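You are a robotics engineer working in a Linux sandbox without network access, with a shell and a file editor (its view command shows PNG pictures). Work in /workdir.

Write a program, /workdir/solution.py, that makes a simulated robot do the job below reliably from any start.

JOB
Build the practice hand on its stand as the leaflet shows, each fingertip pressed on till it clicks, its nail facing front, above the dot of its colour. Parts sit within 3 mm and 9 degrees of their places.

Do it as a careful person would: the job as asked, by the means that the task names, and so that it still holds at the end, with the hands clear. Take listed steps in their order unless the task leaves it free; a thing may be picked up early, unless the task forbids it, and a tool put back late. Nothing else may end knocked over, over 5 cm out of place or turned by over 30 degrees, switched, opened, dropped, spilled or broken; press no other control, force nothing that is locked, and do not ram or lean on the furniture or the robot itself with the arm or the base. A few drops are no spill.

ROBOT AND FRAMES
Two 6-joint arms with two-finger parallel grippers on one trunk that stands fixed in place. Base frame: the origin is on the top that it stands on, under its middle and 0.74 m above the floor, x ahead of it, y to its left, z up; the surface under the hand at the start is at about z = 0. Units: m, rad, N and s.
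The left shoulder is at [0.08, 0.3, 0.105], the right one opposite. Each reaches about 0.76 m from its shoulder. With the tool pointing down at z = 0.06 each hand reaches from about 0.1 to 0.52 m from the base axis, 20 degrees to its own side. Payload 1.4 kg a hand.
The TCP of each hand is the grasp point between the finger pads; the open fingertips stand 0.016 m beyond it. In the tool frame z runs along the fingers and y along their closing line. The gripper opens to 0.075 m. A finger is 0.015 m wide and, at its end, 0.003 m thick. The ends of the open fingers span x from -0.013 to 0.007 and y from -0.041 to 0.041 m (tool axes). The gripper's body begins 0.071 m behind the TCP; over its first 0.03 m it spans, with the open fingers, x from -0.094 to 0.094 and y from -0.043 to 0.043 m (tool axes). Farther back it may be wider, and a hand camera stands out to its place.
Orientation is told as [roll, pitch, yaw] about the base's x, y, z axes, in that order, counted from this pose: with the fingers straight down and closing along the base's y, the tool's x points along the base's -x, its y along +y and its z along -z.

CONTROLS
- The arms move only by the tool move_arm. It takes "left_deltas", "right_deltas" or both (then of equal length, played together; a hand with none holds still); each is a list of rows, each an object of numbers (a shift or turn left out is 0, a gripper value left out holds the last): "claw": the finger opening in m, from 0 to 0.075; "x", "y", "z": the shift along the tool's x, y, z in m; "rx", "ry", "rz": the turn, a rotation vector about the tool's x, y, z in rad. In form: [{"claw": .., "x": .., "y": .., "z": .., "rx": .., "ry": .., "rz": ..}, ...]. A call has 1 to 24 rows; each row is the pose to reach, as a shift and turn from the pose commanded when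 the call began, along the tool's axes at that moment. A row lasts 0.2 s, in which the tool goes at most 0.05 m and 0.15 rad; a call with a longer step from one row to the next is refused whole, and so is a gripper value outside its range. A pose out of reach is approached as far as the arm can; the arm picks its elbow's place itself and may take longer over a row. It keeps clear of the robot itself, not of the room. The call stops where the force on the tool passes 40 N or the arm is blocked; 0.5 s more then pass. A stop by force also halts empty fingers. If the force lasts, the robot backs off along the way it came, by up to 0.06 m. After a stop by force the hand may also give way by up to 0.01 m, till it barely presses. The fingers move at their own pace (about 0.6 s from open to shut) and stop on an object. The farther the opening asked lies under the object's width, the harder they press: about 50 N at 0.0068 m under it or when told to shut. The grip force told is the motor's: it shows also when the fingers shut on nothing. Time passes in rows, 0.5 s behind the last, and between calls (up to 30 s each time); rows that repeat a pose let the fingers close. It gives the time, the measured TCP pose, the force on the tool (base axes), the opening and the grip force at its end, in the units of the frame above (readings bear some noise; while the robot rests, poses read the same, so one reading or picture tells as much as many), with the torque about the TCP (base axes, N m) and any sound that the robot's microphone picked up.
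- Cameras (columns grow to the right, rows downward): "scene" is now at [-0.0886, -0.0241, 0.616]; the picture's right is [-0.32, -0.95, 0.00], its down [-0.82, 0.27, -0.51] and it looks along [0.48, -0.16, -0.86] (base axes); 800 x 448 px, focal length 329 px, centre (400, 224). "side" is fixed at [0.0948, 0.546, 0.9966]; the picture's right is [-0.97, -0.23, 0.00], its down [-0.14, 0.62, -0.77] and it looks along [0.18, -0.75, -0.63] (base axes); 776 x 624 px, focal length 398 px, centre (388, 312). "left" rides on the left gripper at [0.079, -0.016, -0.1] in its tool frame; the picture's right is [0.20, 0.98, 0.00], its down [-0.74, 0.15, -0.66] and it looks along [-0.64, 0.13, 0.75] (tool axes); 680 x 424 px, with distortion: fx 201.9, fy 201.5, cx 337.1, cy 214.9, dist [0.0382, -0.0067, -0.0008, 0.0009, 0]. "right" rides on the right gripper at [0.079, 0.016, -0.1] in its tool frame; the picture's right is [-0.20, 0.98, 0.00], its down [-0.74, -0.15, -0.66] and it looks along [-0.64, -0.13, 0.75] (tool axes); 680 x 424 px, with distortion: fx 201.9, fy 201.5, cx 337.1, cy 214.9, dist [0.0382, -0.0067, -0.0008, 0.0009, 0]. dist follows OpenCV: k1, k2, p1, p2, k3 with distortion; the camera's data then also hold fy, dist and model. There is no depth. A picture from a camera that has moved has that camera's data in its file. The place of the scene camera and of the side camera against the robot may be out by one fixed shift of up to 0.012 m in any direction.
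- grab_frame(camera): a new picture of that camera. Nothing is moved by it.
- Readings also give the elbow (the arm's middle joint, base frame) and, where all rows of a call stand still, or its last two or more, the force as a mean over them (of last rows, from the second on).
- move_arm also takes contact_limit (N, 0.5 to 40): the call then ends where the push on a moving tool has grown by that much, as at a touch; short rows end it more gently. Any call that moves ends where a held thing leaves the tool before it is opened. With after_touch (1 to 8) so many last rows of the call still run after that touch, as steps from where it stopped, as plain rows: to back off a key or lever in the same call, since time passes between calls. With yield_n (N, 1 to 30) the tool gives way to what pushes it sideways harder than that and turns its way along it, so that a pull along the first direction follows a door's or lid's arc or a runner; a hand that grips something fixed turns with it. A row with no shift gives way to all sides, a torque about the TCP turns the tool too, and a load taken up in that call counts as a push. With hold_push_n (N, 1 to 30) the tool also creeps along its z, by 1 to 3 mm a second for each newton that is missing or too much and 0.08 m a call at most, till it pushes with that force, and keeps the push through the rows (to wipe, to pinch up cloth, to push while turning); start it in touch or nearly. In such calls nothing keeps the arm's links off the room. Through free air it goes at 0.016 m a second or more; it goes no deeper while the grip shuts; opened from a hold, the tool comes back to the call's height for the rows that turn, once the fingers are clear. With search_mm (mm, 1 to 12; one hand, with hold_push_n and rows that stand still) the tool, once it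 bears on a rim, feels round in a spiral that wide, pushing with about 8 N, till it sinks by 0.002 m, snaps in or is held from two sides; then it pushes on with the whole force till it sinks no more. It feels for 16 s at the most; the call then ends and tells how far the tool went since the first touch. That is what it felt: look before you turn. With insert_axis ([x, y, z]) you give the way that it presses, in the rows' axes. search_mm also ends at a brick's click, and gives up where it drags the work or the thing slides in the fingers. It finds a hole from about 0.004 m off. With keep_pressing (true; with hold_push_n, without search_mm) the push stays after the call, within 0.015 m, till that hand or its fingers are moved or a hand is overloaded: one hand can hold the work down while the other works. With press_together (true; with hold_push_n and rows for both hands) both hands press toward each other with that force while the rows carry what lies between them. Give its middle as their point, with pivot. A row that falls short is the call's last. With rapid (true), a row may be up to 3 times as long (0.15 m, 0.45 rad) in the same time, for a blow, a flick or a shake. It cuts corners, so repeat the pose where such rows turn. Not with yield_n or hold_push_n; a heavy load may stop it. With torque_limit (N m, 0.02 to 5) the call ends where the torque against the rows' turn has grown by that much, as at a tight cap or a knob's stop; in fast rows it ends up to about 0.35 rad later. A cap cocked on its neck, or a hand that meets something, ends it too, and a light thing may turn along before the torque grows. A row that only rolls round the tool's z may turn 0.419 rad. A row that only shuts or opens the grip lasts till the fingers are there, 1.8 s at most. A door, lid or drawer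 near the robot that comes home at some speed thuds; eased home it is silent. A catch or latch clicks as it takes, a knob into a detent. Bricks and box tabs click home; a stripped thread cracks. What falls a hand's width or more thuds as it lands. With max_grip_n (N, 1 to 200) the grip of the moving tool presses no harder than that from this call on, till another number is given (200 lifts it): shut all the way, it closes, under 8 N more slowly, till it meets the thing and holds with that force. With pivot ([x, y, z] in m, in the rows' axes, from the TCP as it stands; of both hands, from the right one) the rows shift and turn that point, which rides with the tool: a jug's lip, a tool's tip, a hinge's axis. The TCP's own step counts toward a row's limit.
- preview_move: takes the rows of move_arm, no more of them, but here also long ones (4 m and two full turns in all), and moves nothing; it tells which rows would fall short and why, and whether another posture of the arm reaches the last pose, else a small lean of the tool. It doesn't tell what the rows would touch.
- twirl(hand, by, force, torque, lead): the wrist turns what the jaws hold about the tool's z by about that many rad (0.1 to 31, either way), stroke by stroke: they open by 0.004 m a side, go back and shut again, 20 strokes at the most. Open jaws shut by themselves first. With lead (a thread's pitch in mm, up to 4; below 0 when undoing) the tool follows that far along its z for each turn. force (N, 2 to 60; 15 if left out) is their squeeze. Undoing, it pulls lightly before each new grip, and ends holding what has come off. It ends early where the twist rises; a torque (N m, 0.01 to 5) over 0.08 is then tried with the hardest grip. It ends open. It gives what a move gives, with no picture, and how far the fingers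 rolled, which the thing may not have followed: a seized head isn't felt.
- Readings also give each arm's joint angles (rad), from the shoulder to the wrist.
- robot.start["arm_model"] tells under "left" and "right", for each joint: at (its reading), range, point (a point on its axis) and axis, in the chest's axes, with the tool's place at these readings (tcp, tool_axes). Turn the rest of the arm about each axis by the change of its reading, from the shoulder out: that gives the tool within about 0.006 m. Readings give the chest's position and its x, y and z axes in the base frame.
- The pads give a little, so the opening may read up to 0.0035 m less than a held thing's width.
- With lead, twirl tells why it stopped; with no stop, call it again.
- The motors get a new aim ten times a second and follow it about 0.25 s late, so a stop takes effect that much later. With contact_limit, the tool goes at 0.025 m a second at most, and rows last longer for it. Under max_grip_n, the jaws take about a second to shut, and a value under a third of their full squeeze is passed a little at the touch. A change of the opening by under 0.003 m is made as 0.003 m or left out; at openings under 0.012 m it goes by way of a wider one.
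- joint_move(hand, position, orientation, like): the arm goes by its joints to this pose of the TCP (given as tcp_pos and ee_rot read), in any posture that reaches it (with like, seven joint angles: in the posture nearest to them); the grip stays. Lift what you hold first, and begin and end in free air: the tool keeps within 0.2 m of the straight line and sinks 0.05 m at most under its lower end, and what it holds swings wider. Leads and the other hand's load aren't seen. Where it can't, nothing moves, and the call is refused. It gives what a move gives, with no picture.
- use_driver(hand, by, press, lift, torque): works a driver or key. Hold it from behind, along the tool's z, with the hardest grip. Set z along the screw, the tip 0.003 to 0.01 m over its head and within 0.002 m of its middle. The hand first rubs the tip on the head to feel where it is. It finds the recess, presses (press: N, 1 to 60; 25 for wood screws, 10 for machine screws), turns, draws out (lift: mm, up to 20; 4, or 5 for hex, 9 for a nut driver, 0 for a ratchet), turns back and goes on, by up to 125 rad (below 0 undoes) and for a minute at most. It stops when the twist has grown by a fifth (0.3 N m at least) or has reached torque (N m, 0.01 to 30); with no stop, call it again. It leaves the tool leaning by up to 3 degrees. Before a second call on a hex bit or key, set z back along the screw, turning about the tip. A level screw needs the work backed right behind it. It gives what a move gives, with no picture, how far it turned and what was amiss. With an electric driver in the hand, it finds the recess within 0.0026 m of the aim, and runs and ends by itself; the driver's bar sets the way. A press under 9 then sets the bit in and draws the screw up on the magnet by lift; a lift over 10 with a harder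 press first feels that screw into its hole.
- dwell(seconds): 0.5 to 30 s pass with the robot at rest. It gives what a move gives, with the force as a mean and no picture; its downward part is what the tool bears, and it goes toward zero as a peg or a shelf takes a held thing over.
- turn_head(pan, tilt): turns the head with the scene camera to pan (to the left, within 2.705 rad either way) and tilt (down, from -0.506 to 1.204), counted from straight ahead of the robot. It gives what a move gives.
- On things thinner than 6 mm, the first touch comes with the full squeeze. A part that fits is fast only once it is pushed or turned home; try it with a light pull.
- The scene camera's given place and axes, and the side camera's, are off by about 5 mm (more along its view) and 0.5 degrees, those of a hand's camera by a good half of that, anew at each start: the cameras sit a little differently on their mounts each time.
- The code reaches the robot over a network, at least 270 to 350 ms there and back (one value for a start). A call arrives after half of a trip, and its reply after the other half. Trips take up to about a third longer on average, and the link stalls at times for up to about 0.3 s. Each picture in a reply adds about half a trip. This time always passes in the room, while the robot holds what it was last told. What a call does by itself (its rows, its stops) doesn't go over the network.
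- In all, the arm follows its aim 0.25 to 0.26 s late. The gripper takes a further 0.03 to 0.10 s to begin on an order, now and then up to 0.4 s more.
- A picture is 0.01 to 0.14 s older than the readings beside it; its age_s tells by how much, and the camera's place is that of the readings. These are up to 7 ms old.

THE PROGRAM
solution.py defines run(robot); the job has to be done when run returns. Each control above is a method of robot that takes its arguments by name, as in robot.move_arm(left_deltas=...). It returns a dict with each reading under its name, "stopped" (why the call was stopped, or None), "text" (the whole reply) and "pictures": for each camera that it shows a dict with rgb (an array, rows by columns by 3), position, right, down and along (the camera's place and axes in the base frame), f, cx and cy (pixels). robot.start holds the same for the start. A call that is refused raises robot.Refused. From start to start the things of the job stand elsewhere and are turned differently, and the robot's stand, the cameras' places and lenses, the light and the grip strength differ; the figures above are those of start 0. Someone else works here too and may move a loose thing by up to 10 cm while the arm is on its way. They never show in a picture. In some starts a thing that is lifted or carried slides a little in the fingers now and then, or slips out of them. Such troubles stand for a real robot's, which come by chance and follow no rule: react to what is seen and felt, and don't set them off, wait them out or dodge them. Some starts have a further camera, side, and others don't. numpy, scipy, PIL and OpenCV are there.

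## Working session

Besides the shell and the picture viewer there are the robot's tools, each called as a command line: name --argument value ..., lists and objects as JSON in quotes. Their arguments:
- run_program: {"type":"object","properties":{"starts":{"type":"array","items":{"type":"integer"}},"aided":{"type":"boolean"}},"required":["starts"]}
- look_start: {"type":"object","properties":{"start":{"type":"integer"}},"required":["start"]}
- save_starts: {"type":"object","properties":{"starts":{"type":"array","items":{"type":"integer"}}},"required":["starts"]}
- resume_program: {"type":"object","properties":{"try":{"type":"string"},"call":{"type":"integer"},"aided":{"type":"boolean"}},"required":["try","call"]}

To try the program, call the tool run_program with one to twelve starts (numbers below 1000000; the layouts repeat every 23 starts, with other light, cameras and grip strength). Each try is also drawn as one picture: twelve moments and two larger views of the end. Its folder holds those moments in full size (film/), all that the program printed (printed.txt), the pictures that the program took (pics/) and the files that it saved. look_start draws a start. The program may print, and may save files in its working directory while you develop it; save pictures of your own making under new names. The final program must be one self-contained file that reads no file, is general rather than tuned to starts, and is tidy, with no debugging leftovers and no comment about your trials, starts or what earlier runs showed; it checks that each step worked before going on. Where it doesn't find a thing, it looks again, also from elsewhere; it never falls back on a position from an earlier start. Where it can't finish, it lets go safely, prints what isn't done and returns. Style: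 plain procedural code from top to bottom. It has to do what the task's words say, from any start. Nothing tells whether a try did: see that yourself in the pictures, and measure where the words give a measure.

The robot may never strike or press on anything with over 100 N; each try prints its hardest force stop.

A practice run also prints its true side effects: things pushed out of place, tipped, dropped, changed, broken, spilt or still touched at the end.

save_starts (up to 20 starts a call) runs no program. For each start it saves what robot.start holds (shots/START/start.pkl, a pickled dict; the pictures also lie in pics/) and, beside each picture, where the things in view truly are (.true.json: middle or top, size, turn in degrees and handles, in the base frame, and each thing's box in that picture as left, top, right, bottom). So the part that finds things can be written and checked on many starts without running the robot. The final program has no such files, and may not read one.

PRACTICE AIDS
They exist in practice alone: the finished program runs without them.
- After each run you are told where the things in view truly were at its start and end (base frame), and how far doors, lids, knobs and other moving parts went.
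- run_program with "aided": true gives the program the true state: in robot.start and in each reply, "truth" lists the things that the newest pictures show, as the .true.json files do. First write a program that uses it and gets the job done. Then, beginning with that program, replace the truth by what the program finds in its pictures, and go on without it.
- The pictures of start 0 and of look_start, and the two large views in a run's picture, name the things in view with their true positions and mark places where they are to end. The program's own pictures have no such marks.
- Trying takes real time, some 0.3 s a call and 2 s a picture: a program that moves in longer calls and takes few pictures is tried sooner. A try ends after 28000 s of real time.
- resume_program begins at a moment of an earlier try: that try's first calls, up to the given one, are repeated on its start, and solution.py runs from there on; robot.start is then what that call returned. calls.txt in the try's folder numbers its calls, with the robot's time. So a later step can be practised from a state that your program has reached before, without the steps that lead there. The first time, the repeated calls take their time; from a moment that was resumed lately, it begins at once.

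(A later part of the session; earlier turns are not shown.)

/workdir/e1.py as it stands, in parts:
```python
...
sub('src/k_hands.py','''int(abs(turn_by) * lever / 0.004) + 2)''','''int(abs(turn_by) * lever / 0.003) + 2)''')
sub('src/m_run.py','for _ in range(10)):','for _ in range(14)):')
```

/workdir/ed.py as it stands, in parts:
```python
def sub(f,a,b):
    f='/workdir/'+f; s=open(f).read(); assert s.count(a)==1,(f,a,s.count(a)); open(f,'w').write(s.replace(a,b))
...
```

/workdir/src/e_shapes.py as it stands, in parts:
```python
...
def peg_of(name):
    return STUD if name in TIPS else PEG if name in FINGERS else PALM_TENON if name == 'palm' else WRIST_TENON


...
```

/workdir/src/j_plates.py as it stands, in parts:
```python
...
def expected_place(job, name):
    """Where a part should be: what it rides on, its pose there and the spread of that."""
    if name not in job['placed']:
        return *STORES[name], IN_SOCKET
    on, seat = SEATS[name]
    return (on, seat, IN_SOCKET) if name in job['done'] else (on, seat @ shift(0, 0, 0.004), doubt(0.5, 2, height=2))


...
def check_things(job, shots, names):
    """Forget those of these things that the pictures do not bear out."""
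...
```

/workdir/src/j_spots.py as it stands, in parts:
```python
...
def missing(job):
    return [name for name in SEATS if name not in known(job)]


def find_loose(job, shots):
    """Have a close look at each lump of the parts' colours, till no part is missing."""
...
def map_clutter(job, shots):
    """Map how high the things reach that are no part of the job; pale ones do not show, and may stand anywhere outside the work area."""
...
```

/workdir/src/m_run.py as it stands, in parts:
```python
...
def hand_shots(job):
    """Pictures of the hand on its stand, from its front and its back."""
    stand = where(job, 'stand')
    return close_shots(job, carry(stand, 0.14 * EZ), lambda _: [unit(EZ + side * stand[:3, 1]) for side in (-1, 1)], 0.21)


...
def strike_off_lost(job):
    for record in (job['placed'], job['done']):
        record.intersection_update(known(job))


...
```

```bash
cd /workdir && cat src/k_hands.py
```

```text
# ---------------------------------------------------------------- taking a part

def in_jaws(job, hand, name, spread):
    """Let a held part have moved in the jaws, by millimetres and milliradians in the tool's axes."""
    stir(job, name, where(job, hand), np.array(spread) * MM)


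def make_sure(job, hand, name):
    """Look, and make sure that a thing is where it is taken to be, or at least near by; parts may have come to lean in their sockets."""
    view, root, stacked = look(job, hand), name, []
    while job['things'][root]['on'] is not None:
        root, stacked = job['things'][root]['on'], [root] * (job['things'][root]['on'] not in FINGERS) + stacked
    spread = doubt(5, 3, 0.05, 0.1) if root in PLATES else doubt(3, 12, 0.5, 0.2)
    if support(view, root) < 0.45 and search_near(job, view, root, shift(*where(job, root)[:3, 3]), spread):
        view = look(job, hand)
    for part in stacked:
        if support(view, part) < 0.25 and search_near(job, view, part, where(job, part), doubt(1.5, 4, tilt=6), 40, 0.45):
            view = look(job, hand)
    require(min(support(view, root), support(view, name) + 0.1) > 0.25, f'the {name} is not where it was')


def check_hold(job, hand, name):
    """Look, and make sure that a part is still in the jaws; find it anew if it has slid in them."""
    view, arm = look(job, hand), job['arms'][hand]
    require(arm['gap'] > 0.008, f'the {name} has left the jaws')
    near = np.array([4, 0.1, 4, 8, 70, 8]) * MM
    far = np.maximum(near, [0.3 * SHAPES[name]['radius'], 0, 0.3 * SHAPES[name]['radius'], 0, 0.35, 0])
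    searches = (max(0.35, 0.87 * arm['support']), near, 14), (0.7 * arm['support'], far, 50, 0.42), (0.55 * arm['support'], far, 100, 0.42)
    for _ in range(5):
        if not any(support(view, name) < poor and search_near(job, view, name, where(job, hand), *search) for poor, *search in searches):
            break
        view = look(job, hand)
    arm['support'] = max(support(view, name), 0.85 * arm['support'])


def opening_for(job, hand, name, tool, width, least):
    """The opening with which the jaws best come to a part, or leave it: as wide as what stands around allows."""
    q = backward(foot_of(job, hand), np.array([tool @ shift(0, 0, -back) for back in np.linspace(0, BACK_OFF, 4)]))
    slacks, obstacles = np.linspace(least, 0.004 + width / 4, 5), surroundings(job, hand, [name])
    rooms = np.array([room_for(job, hand, q, width + 2 * slack, NO_LOAD, obstacles).min() for slack in slacks])
    return min(width + 2 * slacks[rooms >= np.minimum(slacks, rooms[0] - 0.0003)].max(), 0.075)


def grasp(job, hand, name, grip):
    """Close the jaws on a part."""
    def tool(back):
        return where(job, name) @ grip['tool'] @ shift(0, 0, -back)

    arm, claw = job['arms'][hand], opening_for(job, hand, name, tool(0), grip['width'], SLACK)
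    if is_loose(job, name):
        loosen(job, name, doubt(1, 3, 0, 0) if is_upright(name, where(job, name)) else doubt(1, 3))
    come_near(job, hand, lambda: tool(BACK_OFF), claw, lambda: make_sure(job, hand, name), claw)
    make_sure(job, hand, name)
    trim(job, hand, np.eye(4), tool(BACK_OFF), np.array([1.5, 0.7, 3, 25, 25, 25]) * MM, 2)
    follow(job, hand, straight(job, hand, tool(0)))
    look(job, hand)
    trim(job, hand, np.eye(4), tool(0), np.array([0.9, 0.6, 1.2, 15, 20, 20]) * MM, 3)
    send(job, hand, [arm['aim']], claw=0, max_grip_n=7)
    send(job, hand, [arm['aim']] * 2, claw=0, max_grip_n=200)
    if abs(arm['gap'] - grip['width']) > 0.005:
        back_away(job, hand, claw)
        require(False, f'the jaws did not close on the {name}')
    thing, loose = job['things'][name], is_loose(job, name)
    arm.update(holds=name, clicks=job['clicks'], grip=grip,
               haven=dict(on=thing['on'], seat=thing['pose' if loose else 'seat'], socket=not loose, final=False, cost=3.5 * loose))
    hand_over(job, name, hand)
    in_jaws(job, hand, name, (0.4, 1.0, 0.4, 25, 15, 25))
    loosen(job, name, doubt(0, 8 * skew_of(grip['tool']) * (name in TIPS), 0))
    arm['support'] = support(look(job, hand), name)


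def lift(job, hand, name):
    height = peg_length(name) + 0.006 + 2 * slop_at(joints_of(job, hand))
    follow(job, hand, straight(job, hand, moved(where(job, hand), height * EZ), 0.003))
    in_jaws(job, hand, name, (0.3, 0.3, 0.3, 10, 15, 10))
    check_hold(job, hand, name)


def back_away(job, hand, claw):
    """Open the jaws and draw back."""
    arm = job['arms'][hand]
    relax(job, hand)
    send(job, hand, [arm['aim']] * 2, claw=claw)
    follow(job, hand, straight(job, hand, where(job, hand) @ shift(0, 0, -BACK_OFF), 0.005))


# ---------------------------------------------------------------- putting a part in its place

def carry_over(job, hand, name, on, seat, depth):
    """Bring the held part to a little above the mouth of a place."""
    gap = job['arms'][hand]['gap']

    def tool(above):
        return shift(0, 0, above) @ where(job, on) @ seat @ inverse(job['things'][name]['pose'])

    def check():
        in_jaws(job, hand, name, (0.2, 0.1, 0.2, 4, 6, 4))
        if on is not None:
            make_sure(job, hand, on)
        check_hold(job, hand, name)
        room = room_for(job, hand, backward(foot_of(job, hand), tool(0)[None]), gap, NO_LOAD, surroundings(job, hand))
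        require(room > -0.0015, f'there is no room for the gripper as it now holds the {name}')

    height = depth + 0.004 + 2.5 * slop_at(backward(foot_of(job, hand), tool(0)))
    require(np.isfinite(height), f'the place is out of reach as the gripper now holds the {name}')
    come_near(job, hand, lambda: tool(height), gap, check)


def lead_of(name, seat):
    """The point with which a part comes down on a seat, with level axes, in the part's axes."""
    up = seat[2, :3]
    return pose(seat[:3, :3].T, (SHAPES[name]['hull'] @ up).min() * up)


def misfit(job, name, on, seat):
    """How far a part's leading end is from where it ends up, in the axes of what it goes on."""
    return offset(where(job, on) @ seat @ lead_of(name, seat), where(job, name) @ lead_of(name, seat))


def land(job, hand, name, on, seat, depth, play, aside=np.zeros(3)):
    """Hover over a place and lower the part to its mouth by the shoulder alone, which leaves the other joints still.
    Gives the height at which it stops; if that is above the mouth, it has slid down in the jaws."""
    lead, slop = lead_of(name, seat), slop_at(joints_of(job, hand))
    for height in 0.0015 + slop * np.array([2.5, 1.8]):
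        look(job, hand)
        goal = shift(*aside) @ where(job, on) @ seat @ lead @ shift(0, 0, depth + height)
        sinking = joint_slopes(foot_of(job, hand), joints_of(job, hand), goal) @ SHOULDER
        lever, allowed = -sinking[2], np.array([play, play, 0.0005 + slop, 0.012, 0.012, 0.02])
        drift = sinking / lever * [1, 1, 0, 1, 1, 1]
        trim(job, hand, job['things'][name]['pose'] @ lead, nudged(goal, -(height + 0.001) * drift), allowed, drift=drift)
    now = misfit(job, name, on, seat)
    require(norm(now[3:5]) < 4 * DEG and job['arms'][hand]['gap'] > 0.008, f'the {name} is not held level over its place')
    for _ in range(2):
        q, turn_by = joints_of(job, hand), (now[2] - depth) / lever + max(0.004 / lever, 3 * lever / STIFFNESS[1])
        follow(job, hand, np.linspace(q, q + SHOULDER * turn_by, int(abs(turn_by) * lever / 0.003) + 2)[1:], in_free_air=False)
        now = misfit(job, name, on, seat)
        if now[2] < depth + 0.001:
            return now[2]
    slid = max(now[2] - depth - 0.001, 0)
    job['things'][name]['pose'] = inverse(where(job, hand)) @ moved(where(job, name), -slid * EZ)
    stir(job, name, where(job, hand), np.r_[slid, 0, slid, 0, 0, 0] / 3)
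    return now[2]


def set_down(job, hand, name, on, seat):
    """Stand or lay the held part on the table or a holder's top."""
    seat = moved(seat, -height_of(job, name, where(job, on) @ seat) * EZ)
    carry_over(job, hand, name, on, seat, 0)
    require(land(job, hand, name, on, seat, 0, 0.002) < 0.006, f'the {name} does not come down')


def slant_for(name):
    """A plumb push on a tip beside the wrist would tip the hand over: the share of it to add towards the wrist."""
    return -0.26 * (name == 'red tip')


def push(job, hand, name, on, seat, steps):
    """Push a held part down as it is now turned: each step is a height, a downward force, two sideways forces and a twist."""
    lead, slant = lead_of(name, seat), slant_for(name) * (on in FINGERS)
    end = where(job, on) @ seat @ lead @ spin(EZ, misfit(job, name, on, seat)[5])
    bear(job, hand, job['things'][name]['pose'] @ lead,
         [(end @ shift(0, 0, height), np.array([x + slant * down, y, -down, 0, 0, twist])) for height, down, x, y, twist in steps])
    return misfit(job, name, on, seat)


def slide_home(job, hand, name, on, seat):
    """Ease a part from the mouth of its socket down towards its seat, wiggling where it catches; tells whether it is in.
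    A tip goes only part of the way, and must then bear a light push."""
    now = misfit(job, name, on, seat)
    enough, astray, wiggles = (0.0063, 0.008, [1.5, 2.5]) if on in FINGERS else (0.0012, 0.004, [1.5, 2.5, 3.5, 5])
    while now[2] > enough and norm(now[:2]) < 0.004:
        before, low = now[2], max(now[2] - 0.005, -0.002)
        now = push(job, hand, name, on, seat, [((before + low) / 2, 1, 0, 0, 0)] + [(low, 2, 0, 0, 0)] * 2)
        if now[2] > max(enough, before - 0.0012):
            if not wiggles:
                break
            force, low = wiggles.pop(0), now[2] - 0.003
            rounds = np.repeat([0, 180, 90, 270, 45, 225, 135, 315], 2) * DEG
            wiggle = [(low, 3, force * np.cos(t), force * np.sin(t), 0.1 * force * np.sin(2 * t + 1)) for t in rounds]
            now = push(job, hand, name, on, seat, wiggle + [(low, 3, 0, 0, 0)] * 2)
    is_in = now[2] < max(enough + 0.001, peg_length(name) / 2) and norm(now[:2]) < astray
    if is_in and on in FINGERS:
        return push(job, hand, name, on, seat, [(now[2] - 0.002, 5, 0, 0, 0)] * 3)[2] > -0.003
    return is_in


def insert(job, hand, name, on, seat):
    """Put the held part into its socket, or a tip over its stud; where it misses, try beside that and turned."""
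    depth, tries = peg_length(name), np.mgrid[-3:4, -1:2, -3:4].reshape(3, -1).T
    tries = tries[norm(tries * [1, 2.1, 1.05 if name in FINGERS else 2.3]).argsort()]
    notch = min(6.5 * DEG, 0.8 / peg_of(name)[0])
    for k, (ahead, across, twist) in enumerate([tries[0], *tries[:15]]):
        if k % 4 == 0:
            carry_over(job, hand, name, on, seat, depth)
        turned, closing = seat @ spin(EZ, twist * notch), where(job, hand)[:3, 1] * [1, 1, 0]
        aside = 0.0014 * ahead * np.cross(EZ, closing) + 0.0011 * across * closing
        if land(job, hand, name, on, turned, depth, 0.00035, aside) < depth - 0.0015 and slide_home(job, hand, name, on, turned):
            return
        relax(job, hand)
        shake(job, on)
        in_jaws(job, hand, name, (0.3, 0.1, 0.3, 5, 15, 5))
        above = shift(0, 0, depth + 0.003 + 2.5 * slop_at(joints_of(job, hand)))
        follow(job, hand, straight(job, hand, above @ where(job, on) @ turned @ inverse(job['things'][name]['pose'])))
    require(False, f'the {name} does not go in')


def bring(job, hand, name, place):
    (insert if place['socket'] else set_down)(job, hand, name, place['on'], place['seat'])


def press(job, hand, name):
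    """Press a tip on till it clicks, and push back sideways as the hand begins to lean."""
    (on, seat), clicks = SEATS[name], job['arms'][hand]['clicks']
    now, side = misfit(job, name, on, seat), np.zeros(2)
    for force in np.arange(6.5, 33, 1.5):
        if job['clicks'] == clicks and now[2] > -0.008:
            astray = now[:2] + 0.0005 * slant_for(name) * force * EX[:2]
            side = np.clip(side - 250 * astray, -0.25 * force, 0.25 * force)
            now = push(job, hand, name, on, seat, [(now[2] - 0.002, force, *side, 0)] * 3)
    require(job['clicks'] > clicks, f'the {name} does not click')


def let_go(job, hand, name, place):
    """Leave the held part at its place."""
    arm = job['arms'][hand]
    if place['socket']:
        put(job, name, *(expected_place(job, name) if place['final'] else (place['on'], place['seat'], IN_SOCKET)))
        shake(job, place['on'])
    else:
        hand_over(job, name, None)
        loosen(job, name, doubt(1.5, 4))
        settle(job, name)
    arm['holds'] = None
    back_away(job, hand, opening_for(job, hand, name, where(job, hand), arm['gap'] + 0.0008, LEEWAY if place['final'] else SLACK))
    make_sure(job, hand, name)


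def put_aside(job, hand, name):
    """Bring the held part back to where it came from, or else to a free place; gives the place."""
    arm = job['arms'][hand]
    came_from, obstacles = where(job, arm['haven']['on']) @ arm['haven']['seat'], surroundings(job, hand)
    grip = dict(tool=inverse(job['things'][name]['pose'])[None], width=np.array([arm['gap']]), firm=np.array([arm['grip']['firm']]))
    places = [arm['haven']] + resting_places(job, name, came_from)
    costs = np.array([place['cost'] + grip_costs(job, hand, name, grip, place, obstacles)[0] for place in places])
    for k in costs.argsort()[:3]:
        if arm['gap'] > 0.008 and np.isfinite(costs[k]) and attempt(bring, job, hand, name, places[k]):
            return places[k]
    if arm['gap'] > 0.008:
        job['things'][name]['pose'] = inverse(arm['grip']['tool'])
        T = shift(0, 0, 0.004 + peg_length(name) * arm['haven']['socket']) @ came_from @ arm['grip']['tool']
        come_near(job, hand, lambda: T, arm['gap'])
    return dict(arm['haven'], socket=False)


def put_back(job, hand):
    """Get rid of a part that has not got home; a tip that has not clicked stays on its stud."""
    arm = job['arms'][hand]
    name, place = arm['holds'], arm['haven']
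    if arm['gap'] > 0.008 and not place['final']:
        attempt(lift, job, hand, name)
        place = put_aside(job, hand, name)
    if arm['gap'] > 0.008:
        attempt(let_go, job, hand, name, place)
    else:
        forget(job, name)
        arm['holds'] = None
```

```bash
cd /workdir && cat src/j_plates.py src/j_spots.py src/j_find.py
```

```text
# ---------------------------------------------------------------- maps of the table

def level_grid(middle, half, step, z):
    t = np.arange(-half, half + step / 2, step)
    return np.stack(np.broadcast_arrays(middle[0] + t, middle[1] + t[:, None], z), -1)


def add_known(job, view):
    """Note in a view how far the known things are at each pixel, and which colour they have there."""
    h, w = view['valid'].shape
    uv = np.stack(np.meshgrid(np.arange(0.5, w, 2), np.arange(0.5, h, 2)), -1)
    depth, colour, _ = cast_all(scene_in_camera(job, view['hand']), rays_at(view, uv.reshape(-1, 2)))
    depth, colour = (cv2.resize(x.reshape(uv.shape[:2]).astype(np.float32), (w, h), interpolation=cv2.INTER_NEAREST) for x in (depth.clip(0, 9), colour))
    view.update(colour=colour, free=np.where(grown(colour == DARK, 6) | (view['valid'] < 3), np.float32(0), depth))


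def grown(mask, by):
    return cv2.dilate(mask.astype(np.uint8), cv2.getStructuringElement(cv2.MORPH_ELLIPSE, (2 * by + 1,) * 2)) > 0


def seen_at(view, points, image):
    """The values of an image where points of the base frame show in a view; nan where they are hidden."""
    local = carry(inverse(view['camera']), points)
    uv = pixels(view, local).clip(-9, 9999)
    return np.where((sample(view['free'], uv) > local[..., 2] - 0.004) & (local[..., 2] > 0.02), sample(image, uv), np.float32('nan'))


def patch_mean(layer, step, x, y, a, b):
    """For each cell of a map, the mean over a patch of half sides a, b that lies at x, y from it."""
    x, y, a, b = (round(value / step) for value in (x, y, a, b))
    return cv2.warpAffine(cv2.blur(layer, (2 * a + 1, 2 * b + 1)), np.float32([[1, 0, -x], [0, 1, -y]]), layer.shape)


def best_places(grid, layers, pattern, angles, count):
    """Slide and turn a pattern over maps on a grid; gives its best places as (score, pose)."""
    n, step, scores = len(grid), grid[0, 1, 0] - grid[0, 0, 0], []
    for angle in angles:
        M = cv2.getRotationMatrix2D(((n - 1) / 2,) * 2, angle, 1)
        score = pattern([cv2.warpAffine(layer, M, (n, n)) for layer in layers], step)
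        scores.append(cv2.warpAffine(score, M, (n, n), flags=cv2.WARP_INVERSE_MAP | cv2.INTER_LINEAR))
    best, places = np.max(scores, 0), []
    for _ in range(count):
        at = np.unravel_index(best.argmax(), best.shape)
        places.append((best[at], pose(turn(EZ * DEG * angles[np.argmax([score[at] for score in scores])]), grid[at])))
        best[norm(grid - grid[at]) < 0.12] = -np.inf
    return places


# ---------------------------------------------------------------- finding the leaflet, the stand and the holders

def dots_pattern(layers, step):
    return np.mean([patch_mean(layer, step, x * MM, -36 * MM, 0.004, 0.004) for layer, (x, _, _) in zip(layers, SOCKETS.values())], 0)


def holder_pattern(layers, step):
    """Four straight edges that are darker on their inner side, and nothing but grey and skin between them."""
    light, shown, foreign = layers
    score = -1.5 * patch_mean(foreign, step, 0, 0, 0.09, 0.11)
    for axis, out, along in ((1, 0.105, 0.11), (0, 0.125, 0.09)):
        rise, askew = (np.roll(light, -1, k) - np.roll(light, 1, k) for k in (axis, 1 - axis))
        sure = np.roll(shown, -1, axis) * np.roll(shown, 1, axis) > 0.99
        for side in (-1, 1):
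            edge = np.where(sure, ramp(side * rise - 2 * abs(askew), 0.02, 0.1), np.float32(0.2))
            edge = cv2.dilate(edge, np.ones((1, 5) if axis else (5, 1), np.uint8))
            score += patch_mean(edge, step, *((side * out, 0, 0, along) if axis else (0, side * out, along, 0))) / 4
    return score


def sight_plates(job, view):
    """Places at which a view seems to show a holder or a row of dots, with the names that they could have."""
    add_known(job, view)
    grid = level_grid(view['camera'][:3, 3], 0.56, 0.004, PLATES['stand'] * MM)
    dots = [np.nan_to_num(seen_at(view, grid, view['like'][colour]), nan=0.1) for colour, _ in TIPS.values()]
    stands = best_places(grid, dots, dots_pattern, range(0, 360, 6), 2)
    grid = grid * [1, 1, 0.4]
    light = view['like'][WHITE] / 4
    foreign = np.max([ramp(light, -0.2, -0.1), ramp(light, -1.0, -1.2), ramp(view['depth'], 0.15, 0.25)], 0) * ~grown(view['like'][SKIN] > 0.3, 1)
    layers = [np.nan_to_num(seen_at(view, grid, image)) for image in (light, np.ones_like(light), foreign)]
    holders = best_places(grid, layers, holder_pattern, range(0, 180, 4), 3)
    sightings = [(score, T, HOLDERS) for score, T in holders]
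    for score, T in stands:
        drawn_palm = seen_at(view, carry(T, on_leaflet(np.linspace((-25, 43), (45, 43), 15) * MM)), view['like'][SKIN])
        sightings.append((score, T, ('stand', 'leaflet') if np.nan_to_num(drawn_palm).mean() > 0.3 else ('stand',)))
    return [dict(score=score, pose=T, names=names, local=carry(inverse(view['camera']), T[:3, 3])) for score, T, names in sightings if score > 0.4]


def agreed(sightings, name, taken):
    """The sightings of a plate that agree best on one place which is not taken yet."""
    sightings = [each for each in sightings if name in each['names'] and all(norm(each['pose'][:2, 3] - T[:2, 3]) > 0.11 for T in taken)]
    fold, groups = 2 if name in HOLDERS else 1, []
    for lead in sightings:
        offsets = [offset(lead['pose'], each['pose']) for each in sightings]
        groups.append([lead] + [each for each, d in zip(sightings, offsets) if each is not lead and norm(d[:2]) < 0.085 and np.cos(fold * d[5]) > np.cos(fold * 0.3)])
    return max(groups, key=lambda group: sum(each['score'] - 0.4 for each in group) + group[0]['score'], default=[])


def fit_all(job, shots, names=None):
    for view in revisit(job, shots):
        fit_view(job, view, names)


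def square_leaflet(job, shots):
    """The leaflet is found by a drawing in one corner, which leaves its turn in doubt: try it turned both ways."""
    for step in np.array([4, 2]) * DEG:
        guesses = [('leaflet', None, where(job, 'leaflet') @ spin(EZ, k * step)) for k in range(-2, 3)]
        shares, poses = try_guesses(job, shots, guesses, doubt(6, 2, 0.05, 0.1))
        put(job, 'leaflet', None, poses[shares.argmax()], doubt(3, 1, 0.05, 0.1))


def find_plates(job, shots, names):
    """Find these plates in the pictures, and set the arms' cameras right by them."""
    sightings = [dict(each, shot=k) for k, view in enumerate(revisit(job, shots)) for each in sight_plates(job, view)]
    found = []
    for name in names:
        group = agreed(sightings, name, [where(job, other) for other in known(job) if other in PLATES])
        if len(group) > (name != 'leaflet'):
            put(job, name, None, pose(group[0]['pose'][:3, :3], [*group[0]['pose'][:2, 3], PLATES[name] * MM]), doubt(40, 6, 0.05, 0.1))
            found += [dict(each, name=name) for each in group]
    for k, view in enumerate(revisit(job, shots)):
        for each in [each for each in found if each['shot'] == k]:
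            T = inverse(camera_of(job, view['hand'])) @ where(job, each['name'])
            noise = 0.007 ** 2 * np.eye(3) + 0.01 * np.outer(each['local'], each['local'])
            correct(job, T[:3, :3] @ slopes_in_camera(job, view['hand'], each['name'])[:3], each['local'] - T[:3, 3], noise)
    fit_all(job, shots)
    if 'leaflet' in names and 'leaflet' in known(job):
        square_leaflet(job, shots)


def tell_holders(job, shots):
    """The holders look alike, also when turned round: their sockets and the parts in them tell which is which."""
    places = [where(job, name) @ shift(0, 0, -PLATES[name] * MM) for name in HOLDERS]
    tries = [(name, T @ spin(EZ, half) @ shift(0, 0, PLATES[name] * MM)) for name in HOLDERS for T in places for half in (0, np.pi)]
    counts = [0] * len(tries)
    for view in revisit(job, shots):
        gripper = scene_in_camera(job, view['hand'])[-3:]
        for k, (name, T) in enumerate(tries):
            T = inverse(view['camera']) @ T
            bare, parts = [(SHAPES[name], T)] + gripper, [(SHAPES[part], T @ S) for part, (on, S) in STORES.items() if on == name]
            counts[k] = counts[k] + np.array([backing(view, bare, 0)] + [backing(view, parts + bare, n) for n in range(len(parts))])
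    merit = np.reshape([np.maximum(share_of(each) - 0.2, 0).sum() for each in counts], (2, 2, 2))
    swapped = int(merit[0, 1].max() + merit[1, 0].max() > merit[0, 0].max() + merit[1, 1].max())
    for k, name in enumerate(HOLDERS):
        put(job, name, None, tries[4 * k + 2 * (k ^ swapped) + merit[k, k ^ swapped].argmax()][1], doubt(4, 1, 0.05, 0.1))


def expected_place(job, name):
    """Where a part should be: what it rides on, its pose there and the spread of that."""
    if name not in job['placed']:
        return *STORES[name], IN_SOCKET
    on, seat = SEATS[name]
    return (on, seat, IN_SOCKET) if name in job['done'] else (on, seat @ shift(0, 0, 0.004), doubt(0.5, 2, height=2))


def filling(view, placed, k):
    """At how many points only placed shape k would show its colours in a view, and at how many they do show."""
    shape, T = placed[k]
    points = carry(T, np.vstack([shape['centre'] + (shape['coloured'] - shape['centre']) * t for t in (0.3, 0.6, 0.9)]))
    uv = pixels(view, points)
    uv = uv[(points[:, 2] > 0.02) & in_picture(view, uv, 4)]
    _, colour, owner = cast_all(placed, rays_at(view, uv))
    telling = (owner == k) & (colour != STEEL) & (colour != cast_all(placed[:k] + placed[k + 1:], rays_at(view, uv))[1])
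    shown = sum((sample(view['like'][c], uv[telling & (colour == c)]) > 0.3).sum() for c in np.unique(colour[telling]))
    return np.array([telling.sum(), shown]) * 100 / len(points)


def check_things(job, shots, names):
    """Forget those of these things that the pictures do not bear out."""
    fit_all(job, shots)
    order, counts = known(job), 0
    for view in revisit(job, shots):
        placed = scene_in_camera(job, view['hand'])
        counts = counts + np.array([(filling if name in job['placed'] else backing)(view, placed, order.index(name)) for name in names])
    for name, (count, shown) in zip(names, counts):
        gone = shown + 4 < 0.3 * count if name in job['placed'] else shown < 0.25 * (count + 10)
        if gone or job['things'][name]['on'] not in (None, *known(job)):
            forget(job, name)


# ---------------------------------------------------------------- finding parts that lie about

def unexplained(job, view):
    """How much each pixel looks like a part that is not known yet; nan where a known thing could look the same."""
    add_known(job, view)
    nails = np.max([view['like'][colour] for colour, _ in TIPS.values()], 0) * ~grown(view['colour'] == PURPLE, 3)
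    masked = grown(np.isin(view['colour'], (WHITE, *HUES)), 3) | (view['free'] == 0)
    return np.where(masked, np.float32('nan'), np.maximum(view['like'][SKIN], nails))


def find_spots(job, shots):
    """Lumps within reach at which the pictures agree on a part's colours, the surest first."""
    grid = np.array([level_grid((0.3, 0), 0.9, 0.005, z)[:, 90:280] for z in (0.012, 0.028, 0.045, 0.065, 0.085)])
    votes = np.zeros((2,) + grid.shape[:-1], np.float32)
    for view in revisit(job, shots):
        image = unexplained(job, view)
        seen = seen_at(view, grid, np.where(np.isnan(image), image, cv2.dilate(np.nan_to_num(image), np.ones((3, 3), np.uint8))))
        weight = ramp(norm(grid - view['camera'][:3, 3]), 0.9, 0.5) * ~np.isnan(seen)
        votes += [weight * np.nan_to_num(seen), weight]
    reached = np.min([norm(grid - FOOT[hand][:3, 3]) for hand in HANDS], 0) < 0.72
    share, spots = reached * votes[0] / (votes[1] + 1), []
    while share.max() > 0.45:
        at = np.unravel_index(share.argmax(), share.shape)
        labels = ndimage.label(share > 0.8 * share[at], np.ones((3, 3, 3)))[0]
        lump = grid[labels == labels[at]]
        middle = lump.mean(0)
        spots.append(dict(middle=middle, radius=np.clip(norm(lump - middle).max(), 0.02, 0.08), share=share[at]))
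        share[norm((grid - middle)[..., :2]) < spots[-1]['radius'] + 0.02] = 0
    return spots


def tangent_planes(view, image, spot):
    """Planes through the camera (outward normal, offset, weight) that touch the blob which a view shows at a spot."""
    local = carry(inverse(view['camera']), spot['middle'])
    uv, reach = pixels(view, local), spot['radius'] / max(local[2], 0.05) * view['f'][0]
    labels, count = ndimage.label(grown(np.nan_to_num(image) > 0.4, 1))
    v, u = np.nonzero(np.nan_to_num(image) > 0.4)
    votes = np.bincount(labels[v, u], norm(np.c_[u, v] - uv) < 0.8 * reach, count + 1)
    blob = np.c_[u, v][votes[labels[v, u]] > max(0.2 * votes.max(), 6)]
    if not len(blob):
        return np.zeros((0, 5))
    angles = np.arange(0, 360, 22.5) * DEG
    ways = np.c_[np.cos(angles), np.sin(angles)]
    touch = blob[(blob @ ways.T).argmax(0)]
    rays = rays_at(view, touch + 0.5 * ways)
    normals = unit(np.c_[ways, -(ways * rays[:, :2]).sum(1)]) @ view['camera'][:3, :3].T
    free = ~grown(np.isnan(image), 2)[touch[:, 1], touch[:, 0]]
    return np.c_[normals, normals @ view['camera'][:3, 3], np.full(len(ways), 1 / (0.0008 + 0.005 * norm(local)))][free]


def touching_poses(name, planes, ground, turns):
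    """For each turn of a part, the place at which it best touches the planes and the ground, and the misfit."""
    coloured, whole = (SHAPES[name][key].astype(np.float32) for key in ('coloured', 'hull'))
    normals, weights = np.vstack([planes[:, :3], -EZ]), np.r_[planes[:, 4], 1 / 0.001]
    reach = [(normal @ turns).astype(np.float32) @ points.T for normal, points in zip(normals, [coloured] * len(planes) + [whole])]
    left, weight = np.r_[planes[:, 3], -ground] - np.array([each.max(1) for each in reach]).T, np.ones((len(turns), 1))
    for _ in range(3):
        weighted = (weight * weights ** 2)[..., None] * normals
        places = np.linalg.solve(weighted.transpose(0, 2, 1) @ normals + np.eye(3), weighted.transpose(0, 2, 1) @ left[..., None])[..., 0]
        errors = (left - places @ normals.T) * weights
        weight = 1 / (1 + errors ** 2 / 4)
    return places, np.log1p(errors ** 2 / 4).mean(1)


def guesses_for(job, name, planes, ground):
    """The different poses in which a part fits best between the planes, as (misfit, name, pose)."""
    random = job['random']
    turns = Rotation.from_quat(random.normal(size=(5000, 4))).as_matrix()
    for spread in (0.12, 0.04):
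        best = turns[touching_poses(name, planes, ground, turns)[1].argsort()[:300]]
        turns = np.vstack([best, np.repeat(best, 9, 0) @ Rotation.from_rotvec(random.normal(0, spread, (2700, 3))).as_matrix()])
    places, misfits = touching_poses(name, planes, ground, turns)
    guesses = []
    while len(guesses) < 12 and np.isfinite(misfits.min()):
        k = misfits.argmin()
        guesses.append((misfits[k], name, pose(turns[k], places[k])))
        for T in alike(name, guesses[-1][2]):
            misfits[np.einsum('nij,ij->n', turns, T[:3, :3]) > 1 + 2 * np.cos(28 * DEG)] = np.inf
    return guesses


def close_shots(job, target, sides, least=0.12):
    """Pictures of a target from these sides, by the hand that gets nearest."""
    def nearest(hand, side):
        tried = ((distance, viewpoint(job, hand, target, distance, side)) for distance in least + np.array([0, 0.03, 0.06, 0.1, 0.15, 0.21, 0.28]))
        return next((each for each in tried if each[1] is not None), (1, None))

    ways = {hand: [nearest(hand, side) for side in sides(unit((FOOT[hand][:3, 3] - target) * [1, 1, 0]))] for hand in HANDS}
    hand, shots = min(HANDS, key=lambda hand: sum(distance for distance, _ in ways[hand])), []
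    for _, q in ways[hand]:
        if q is not None and attempt(travel, job, hand, q):
            shots.append(take_shot(job, hand))
    return shots


def settle(job, name):
    """A loose part rests on the ground, and is plumb if it stands."""
    rows = slice(2, 5 if is_upright(name, where(job, name)) else 3)
    loosen(job, name, doubt(0, 0, tilt=6) * (rows.stop == 5))
    for _ in range(2):
        T = where(job, name)
        error = np.r_[0, 0, -height_of(job, name, T), np.cross(T[:3, 2], EZ)]
        correct(job, slopes_of(job, name, shift(*T[:3, 3]))[rows], error[rows], np.diag(doubt(0.5, 0.6)[rows] ** 2))


def identify(job, spot, shots):
    """Find out which of the missing parts lies at a spot, and how."""
    planes = [np.zeros((0, 5))]
    for view in revisit(job, shots):
        fit_view(job, view, tries=3)
        planes.append(tangent_planes(view, unexplained(job, view), spot))
    planes = np.vstack(planes)
    if len(planes) < 20:
        return None
    guesses = [each for name in missing(job) for each in guesses_for(job, name, planes, ground_at(job, spot['middle']))]
    guesses.sort(key=lambda each: each[0])
    guesses = [(name, None, T) for misfit, name, T in guesses[:24] if misfit < 1.5 * guesses[0][0] + 0.1]
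    shares, poses = try_guesses(job, shots, guesses, doubt(2.5, 9))
    if shares.max() < 0.42:
        return None
    name = guesses[shares.argmax()][0]
    put(job, name, None, poses[shares.argmax()], doubt(2, 3))
    if is_upright(name, where(job, name)):
        settle(job, name)
    return name


def missing(job):
    return [name for name in SEATS if name not in known(job)]


def find_loose(job, shots):
    """Have a close look at each lump of the parts' colours, till no part is missing."""
    seen, guard = [], [post(*where(job, 'stand')[:2, 3], 0, 0.25, 0.07)] * bool(job['tried'])
    while missing(job) and len(seen) < 10:
        spots = find_spots(job, shots)
        job['room'] = guard + [post(*spot['middle'][:2], 0, 0.04 + spot['radius'], spot['radius']) for spot in spots if spot['share'] > 0.6]
        fresh = [spot for spot in spots if all(norm(spot['middle'] - place) > 0.015 for place in seen)]
        if not fresh:
            break
        seen.append(fresh[0]['middle'])
        close = close_shots(job, seen[-1], lambda home: [EZ] + [unit(EZ + turn(EZ * angle) @ home) for angle in (1.2, 0, -1.2)])
        name = identify(job, fresh[0], close)
        if name in FINGERS:
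            T = where(job, name)
            ends = [unit(end * T[:3, 2] + 0.45 * EZ) for end in (1, -1) if end * T[2, 2] > -0.5]
            find_roll(job, close + close_shots(job, T[:3, 3], lambda _: ends), name)
    job['room'] = job['room'][len(guard):] * bool(missing(job))


def beyond(job, names, points):
    """How far points lie outside the area that these things and the arms' feet span on the table."""
    corners = [carry(where(job, name), SHAPES[name]['hull']) for name in names] + [foot[:3, 3] for foot in FOOT.values()]
    sides = ConvexHull(np.vstack(corners)[:, :2]).equations
    return (points[..., :2] @ sides[:, :2].T + sides[:, 2]).max(-1)


def map_clutter(job, shots):
    """Map how high the things reach that are no part of the job; pale ones do not show, and may stand anywhere outside the work area."""
    levels = np.array([0.025, 0.05, 0.08, 0.11, 0.14, 0.18])
    grid = np.array([level_grid((0, 0), 50 * CELL, CELL, z) for z in levels])
    votes = np.zeros((2,) + grid.shape[:-1])
    for view in revisit(job, shots):
        add_known(job, view)
        foreign = ((view['like'][WHITE] < -4.5) | (view['depth'] > 0.4)) & (view['like'][SKIN] < 0.2)
        seen = seen_at(view, grid, (foreign & (view['colour'] < 0)).astype(np.float32))
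        votes += [seen > 0.5, seen <= 0.5]
    robot = [norm((grid - foot[:3, 3])[..., :2]) for foot in (np.eye(4), *FOOT.values())]
    filled = np.cumprod((votes[0] > 1) & (votes[1] < 0.3 * votes[0]) & (np.min(robot, 0) > 0.13), 0)
    outside = beyond(job, set(known(job)) - {'leaflet'}, grid[0])
    job['clutter'] = np.maximum((filled * levels[:, None, None]).max(0), 0.1 * ramp(outside, 0.11, 0.2)).astype(np.float32)
    for drop in (0.01, 0.04, 0.08):
        job['clutter'] = np.maximum(job['clutter'], cv2.dilate(job['clutter'], np.ones((3, 3), np.uint8)) - drop)


# ---------------------------------------------------------------- finding things

SURVEYS = {hand: [np.array([swivel * SIDE[hand], -0.1, 1.3, 1.5, 0.55 * side * SIDE[hand], -1.95 * side * SIDE[hand]])
                  for swivel, side in ((1.3, 1), (0.6, 1), (-0.1, 1), (-0.75, 1), (-0.5, -1), (0.4, -1))] for hand in HANDS}


def rise(job, hand):
    """Lift the tool straight up, to above everything on the table."""
    now, q = where(job, hand), joints_of(job, hand)
    across = turn(EZ * q[0])[:, 1]
    height = np.linspace(0, max(0.34 - now[2, 3], 0), 12)[1:]
    follow(job, hand, backward(foot_of(job, hand), np.array([pose(turn(-across * 3.6 * h) @ now[:3, :3], now[:3, 3] + h * EZ) for h in height])))


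def swing_to(job, hand, goal):
    """Go from one high posture to another, with the jaws kept up on the way."""
    path = between(joints_of(job, hand), goal, 0.04)[1:]
    path[:-1, 3] = np.minimum(path[:-1, 3], 1.1 + 0.25 * abs(path[:-1, 5]))
    follow(job, hand, path)


def viewpoint(job, hand, target, distance, side):
    """Joint angles that show the target to the hand's camera from about that side (a unit vector); None if there are none."""
    random, count = job['random'], 1200
    back = unit(side + random.normal(0, 0.15, (count, 3)))
    ray = unit(np.c_[random.uniform(-0.5, 0.5, count), random.uniform(-0.55, 0, count), np.ones(count)])

    def axes(z, other):
        x = unit(np.cross(other, z))
        return np.stack([x, np.cross(z, x), z], -1)

    cameras = np.tile(np.eye(4), (count, 1, 1))
    cameras[:, :3, :3] = axes(-back, random.normal(size=(count, 3))) @ axes(ray, EY).transpose(0, 2, 1)
    cameras[:, :3, 3] = target + distance * back
    q = backward(foot_of(job, hand), cameras @ inverse(mount_of(job, hand)))
    room = room_for(job, hand, q, job['arms'][hand]['gap'], load_of(job, hand), surroundings(job, hand))
    cost = 2 * norm(back - side) + norm((q - joints_of(job, hand)) * JOINT_REACH) + 0.5 * norm(ray - unit(EZ - 0.25 * EY))
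    return q[np.where(room > FREE, cost, np.inf).argmin()] if (room > FREE).any() else None
```

```bash
cd /workdir && cat ed.py mk.py old/stub_full.py old/stub_res.py; python3 lg.py 049 155 | tail -60
```

```text
def sub(f,a,b):
    f='/workdir/'+f; s=open(f).read(); assert s.count(a)==1,(f,a,s.count(a)); open(f,'w').write(s.replace(a,b))
def cut(f,a,b,new):
    f='/workdir/'+f; s=open(f).read(); i=s.index(a); j=s.index(b,i+1) if b else len(s); open(f,'w').write(s[:i]+new+s[j:])
import glob
s=''.join(open(f).read() for f in sorted(glob.glob('/workdir/src/*.py')))
open('/workdir/final.py','w').write(s); compile(s,'final','exec'); print(len(s.split('\n')),'lines')
exec(open('/workdir/xl.py').read())
run=logged(run)
exec(open('/workdir/xl.py').read())
def main(robot):
    job,more=resume(robot,'/workdir/runs/%s/cp_%d.pkl'%(RUN,CALL)); CALLS[0]=CALL
    if more: attempt(move_part,job,*more['move']) and attempt(build,job)
    print('The hand is built' if any(attempt(work,job) for _ in range(6)) else 'Not done')
run=logged(main)
## 049_start155 red R t20 p180 2.1 e4.1/5.7 snap 20N(3,-1); blue NONE; teal R t25 p-165 5.6 e4.5/4.5 snap 20N(1,1); pink R t45 p-90 3.8 e5.2/5.1 snap 18.5N(3,1); yellow R t70 p-90 7.5 L2 e5.5/5.5 snap 17N(0,1); blue NONE; shoved blue [ 0.307 -0.102  0.022] 
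   TROUBLE RuntimeError('the blue tip cannot be found or taken yet') build:87 cpu 54 call 561
   miss[blue tip]; miss[blue tip]; ID blue tip 4/90; blue R t90 p-90 Nlie > R t55 p-90 12.0; blue R t55 p-90 4.2 L5 
   TROUBLE RuntimeError('the little finger is not where it was') work:110>build:83>move_part:83>move_part:64>bring:210>insert:196>carry_over:108>come_near:114>check:101>make_sure:21 cpu 98 call 700
   miss[blue tip]; miss[little finger, blue tip]; ID None 4; ID None 4; ID None 4; ID None 4; miss[little finger, blue tip]; miss[little finger, blue tip]; ID None 4; ID None 4; ID None 4; ID None 3
   TROUBLE RuntimeError('the little finger cannot be found or taken yet') work:110>build:87 cpu 174 call 901
   miss[little finger, blue tip]; miss[little finger, blue tip]; ID None 4; ID None 4; miss[little finger, blue tip]; miss[little finger, blue tip]; ID None 4; ID None 4
   TROUBLE RuntimeError('the little finger cannot be found or taken yet') work:110>build:87 cpu 227 call 1035
   miss[little finger, blue tip]; miss[little finger, blue tip]; ID little finger 4/88; ID blue tip 4/93; little R t80 p-90 5.8 L3; blue R t60 p-90 6.3 
   TROUBLE RuntimeError('the blue tip is not where it was') work:110>build:83>move_part:83>move_part:61>grasp:54>come_near:114><lambda>:54>make_sure:21 cpu 267 call 1183
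   miss[blue tip]; miss[blue tip]; ID None 4; ID None 4; ID None 4; miss[blue tip]; miss[blue tip]; ID None 4; ID None 4; ID None 3
   TROUBLE RuntimeError('the blue tip cannot be found or taken yet') work:110>build:87 cpu 331 call 1330
   miss[blue tip]; miss[blue tip]; ID None 4; ID None 4; ID None 4; miss[blue tip]; miss[blue tip]; ID None 4; ID None 4; ID None 4; ID None 4
   TROUBLE RuntimeError('the blue tip cannot be found or taken yet') work:110>build:87 cpu 389 call 1492
   Not done
   END cpu 389 call 1492
```

```bash
cd /workdir && cp -r src old/src_049 && python3 - <<'E'
from ed import sub
sub('src/k_hands.py',"""    notch = min(6.5 * DEG, 0.8 / peg_of(name)[0])
""","""    notch, entered = min(6.5 * DEG, 0.8 / peg_of(name)[0]), depth - (0.0008 if on in FINGERS else 0.0015)
""")
sub('src/k_hands.py',"0.00035, aside) < depth - 0.0015 and slide_home","0.00035, aside) < entered and slide_home")
sub('src/m_run.py',"""    find_loose(job, shots)
    map_clutter(job, shots)

""","""    find_loose(job, shots)
    map_clutter(job, shots)
    find_on_fingers(job)


def find_on_fingers(job):
    \"\"\"A tip that lies nowhere may have come along on its finger.\"\"\"
    tips = [name for name in missing(job) if name in TIPS and SEATS[name][0] in job['done']]
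    job['placed'].update(tips)
    for name in tips:
        put(job, name, *expected_place(job, name))
    if tips:
        check_things(job, hand_shots(job), tips)
        strike_off_lost(job)

""")
E
sed -n 1,200p xl.py; ls runs/049_start155/cp_* | tr '\n' ' '
```

```text
"experiment helpers: logging wrappers"
import sys; sys.path.insert(0,'/workdir')
exec(open('/workdir/dv.py').read())
import truth as TR
NV=[0]; CALLS=[0]; T0=time.process_time()
class Spy:
    def __init__(s,r): s.r=r; s.start=r.start; s.Refused=r.Refused; s.lastpic=None; s.truth=None
    def __getattr__(s,k):
        f=getattr(s.r,k)
        def g(**a):
            CALLS[0]+=1; r=f(**a)
            if k=='grab_frame': s.lastpic=r['pictures'][a['camera']]; s.truth=r.get('truth')
            else:
                extra=[l for l in r['text'].split('\n') if l and not l.startswith(('left_','right_','chest','clock','head','right joints allow','left joints allow','stops so far'))]
                if extra or r['stopped']: print('   ! call',CALLS[0],k,r['stopped'],extra)
            return r
        return g
def state(job): return deepcopy({k:v for k,v in job.items() if k not in('robot','reading')})
def mm(v): return ' '.join('%.1f'%(x*1e3) for x in v)
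def short(n): return n[:3]+n[5:6].strip()
def jpg(p): return dict(p,rgb=cv2.imencode('.png',p['rgb'])[1])
def terr(job,name):
    "error of a held part against the truth, relative to a plate in view"
    T=job['robot'].truth or []
    for ref in('stand','finger holder','palm holder'):
        r=[t for t in T if TN.get(t['name'])==ref]; c=[t for t in T if TN.get(t['name'])==name or TN.get(t['name'])=='finger' and name in('ring finger','index finger')]
        if r and c:
            P=where(job,ref); H=SHAPES[name]['hull']; mid=(H.min(0)+H.max(0))/2; est=carry(inverse(P)@where(job,name),mid)
            if norm(est[:2])>.17: continue
            Q=pose(turn(EZ*r[0]['yaw']*DEG),[*r[0]['centre'][:2],PLATES[ref]*MM]); t=min(c,key=lambda t:norm(carry(inverse(Q),np.array(t['centre']))-est))
            R=(inverse(P)@where(job,name))[:3,:3]; yaw=(np.arctan2(R[1,0],R[0,0])/DEG-(t['yaw']-r[0]['yaw'])+90)%180-90
            return ' ERR %s tilt %.0f/%d yaw %.0f'%(mm(est-carry(inverse(Q),np.array(t['centre']))),np.arccos(R[2,2])/DEG,t['tilt'],yaw)
    return ''
_look=look
def look(job,hand,names=None,tries=1,tag=''):
    before={n:inverse(camera_of(job,hand))@where(job,n) for n in known(job)}; pre=state(job)
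    v=_look(job,hand,names,tries); NV[0]+=1; os.makedirs('views',exist_ok=True)
    held=job['arms'][hand]['holds']; f=sys._getframe(1)
    tag=tag or (f.f_back.f_code.co_name+'?' if f.f_code.co_name in('make_sure','check_hold') else f.f_code.co_name)
    print('  look',NV[0],tag,' '.join('%s %.0f'%(short(n),100*x['support']) for n,x in v['lines'].items() if len(x['uv'])>25),'' if held is None else '| '+mm(offset(before[held],inverse(v['camera'])@where(job,held)))+terr(job,held))
    cv2.imwrite('views/%03d.jpg'%NV[0],draw(v,v['lines'],3,(200,70,280,220),'%d %s'%(NV[0],tag)))
    pickle.dump(dict(pic=jpg(job['robot'].lastpic),state=state(job),pre=pre,hand=hand,tag=tag),open('views/%03d.pkl'%NV[0],'wb'))
    return v
def checkpoint(job,name,**more):
    pickle.dump((state(job),more),open(f'cp_{name}.pkl','wb')); 
def resume(robot,path):
    job,more=pickle.load(open(path,'rb')); job['robot']=Spy(robot); note(job,robot.start if 'right_tcp_pos' in robot.start else robot.dwell(seconds=.5)); return job,more
def desc(G): return 't%.0f p%.0f'%(np.degrees(np.arctan2((-G[2,0]),-G[2,2])),np.degrees(np.arctan2(-G[0,1],G[1,1])))
def pdesc(p): return 'stud' if p['final'] and p['cost'] else 'SEAT' if p['final'] else str(p['on'])[:1]+('sock' if p['socket'] else 'up' if p['seat'][2,2]>.9 else 'lie')
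def F(job,h):
    r=job['reading']; return np.array(r.get(h+'_mean force',r[h+'_wrist_force']))
def FT(job,h): return 'F '+' '.join('%.0f'%x for x in F(job,h))+' gap %.1f'%(job['arms'][h]['gap']*1e3)
def start_of(robot): return int(os.getcwd().split('start')[-1])
def wrap(name,after):
    f=globals()[name]
    def g(*a,**k):
        c=CALLS[0]; r=f(*a,**k); after(r,CALLS[0]-c,*a,**k); return r
    g.__name__=name; globals()[name]=g
def cpu(): return 'cpu %.0f call %d'%(time.process_time()-T0,CALLS[0])
wrap('trim',lambda r,c,job,h,rid,goal,*a,**k:print('    trim',c,mm(offset(goal,where(job,h)@rid))))
wrap('land',lambda r,c,job,h,n,on,S,depth,play,aside=np.zeros(3):print('   land',mm(aside[:2]),':',mm(misfit(job,n,on,S)-np.eye(6)[2]*depth),FT(job,h)))
wrap('push',lambda r,c,job,h,n,on,S,st:print('   push','wiggle %g'%st[0][2] if len(st)>8 else '%.1f %gN'%(st[-1][0]*1e3,st[-1][1]),':',mm(r),FT(job,h)))
wrap('let_go',lambda r,c,job,h,n,pl:print('RESULT',n,pdesc(pl),n in job['done'],mm(offset(SEATS[n][1] if pl['final'] else pl['seat'],job['things'][n]['pose'])),cpu()))
wrap('plan_moves',lambda P,c,job,n:print('PLAN',n,' > '.join(h[0].upper()+' '+desc(g['tool'])+' '+pdesc(p) for h,g,p in P)+' %.1f'%P[0][2]['total'] if P else 'NONE',cpu()))
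wrap('identify',lambda n,c,job,spot,shots:print('IDENT',n,spot['middle'],len(shots),'' if n is None else 'tilt %.0f'%(np.arccos(where(job,n)[2,2])/DEG),cpu()))
wrap('search_near',lambda r,c,job,v,n,fr,sp,*a:print('   search',n,*a,r))
wrap('check_things',lambda r,c,job,shots,n:print('CHECK missing',missing(job),cpu()))
wrap('grasp',lambda r,c,job,h,n,g:print('   grasped',FT(job,h),'of %.1f'%(g['width']*1e3)))
wrap('shove',lambda r,c,job,n:print('PLAN shoved',n,where(job,n)[:3,3],cpu()))
def attempt(step,*d):
    try: step(*d)
    except Exception as e:
        import traceback; tb=traceback.extract_tb(e.__traceback__)
        print('TROUBLE',repr(e),'>'.join('%s:%d'%(f.name,f.lineno) for f in tb if f.name not in('g','attempt','require')),cpu()); NT[0]+=1
        if NT[0]>MAXT or 'robot' in type(e).__module__.lower() and 'Refused' not in repr(e): raise SystemExit
        return False
    return True
NT=[0]; MAXT=14
_new_job=new_job
def new_job(robot): return _new_job(Spy(robot))
_mp=move_part
def move_part(job,hand,name,grip,place):
    checkpoint(job,'%d'%CALLS[0],move=(hand,name,grip,place)); _mp(job,hand,name,grip,place)
_ov=overview
def overview(job):
    checkpoint(job,'%d'%CALLS[0]); sh=_ov(job); pickle.dump((state(job),[dict(s,picture=jpg(s['picture'])) for s in sh]),open('survey%d.pkl'%job['surveys'],'wb')); return sh
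_press=press
def press(job,hand,name):
    on,S=SEATS[name]; a=misfit(job,name,on,S); fork=dict(job,**deepcopy({k:job[k] for k in('arms','things','cov','random')})); shake(fork,on); look(fork,hand,tag='engaged'); print('   engaged',mm(a),'seen',mm(misfit(fork,name,on,S)))
    _press(job,hand,name)
def logged(main):
    def run(robot):
        out=sys.stdout; sys.stdout=open('log.txt','w',buffering=1)
        try: main(robot)
        except SystemExit: pass
        except Exception:
            import traceback; traceback.print_exc(file=sys.stdout)
        print('END',cpu()); sys.stdout=out
    return run
runs/049_start155/cp_1037.pkl runs/049_start155/cp_1115.pkl runs/049_start155/cp_1178.pkl runs/049_start155/cp_1185.pkl runs/049_start155/cp_1264.pkl runs/049_start155/cp_1332.pkl runs/049_start155/cp_1407.pkl runs/049_start155/cp_326.pkl runs/049_start155/cp_364.pkl runs/049_start155/cp_406.pkl runs/049_start155/cp_450.pkl runs/049_start155/cp_496.pkl runs/049_start155/cp_565.pkl runs/049_start155/cp_616.pkl runs/049_start155/cp_644.pkl runs/049_start155/cp_720.pkl runs/049_start155/cp_813.pkl runs/049_start155/cp_903.pkl runs/049_start155/cp_967.pkl 
```

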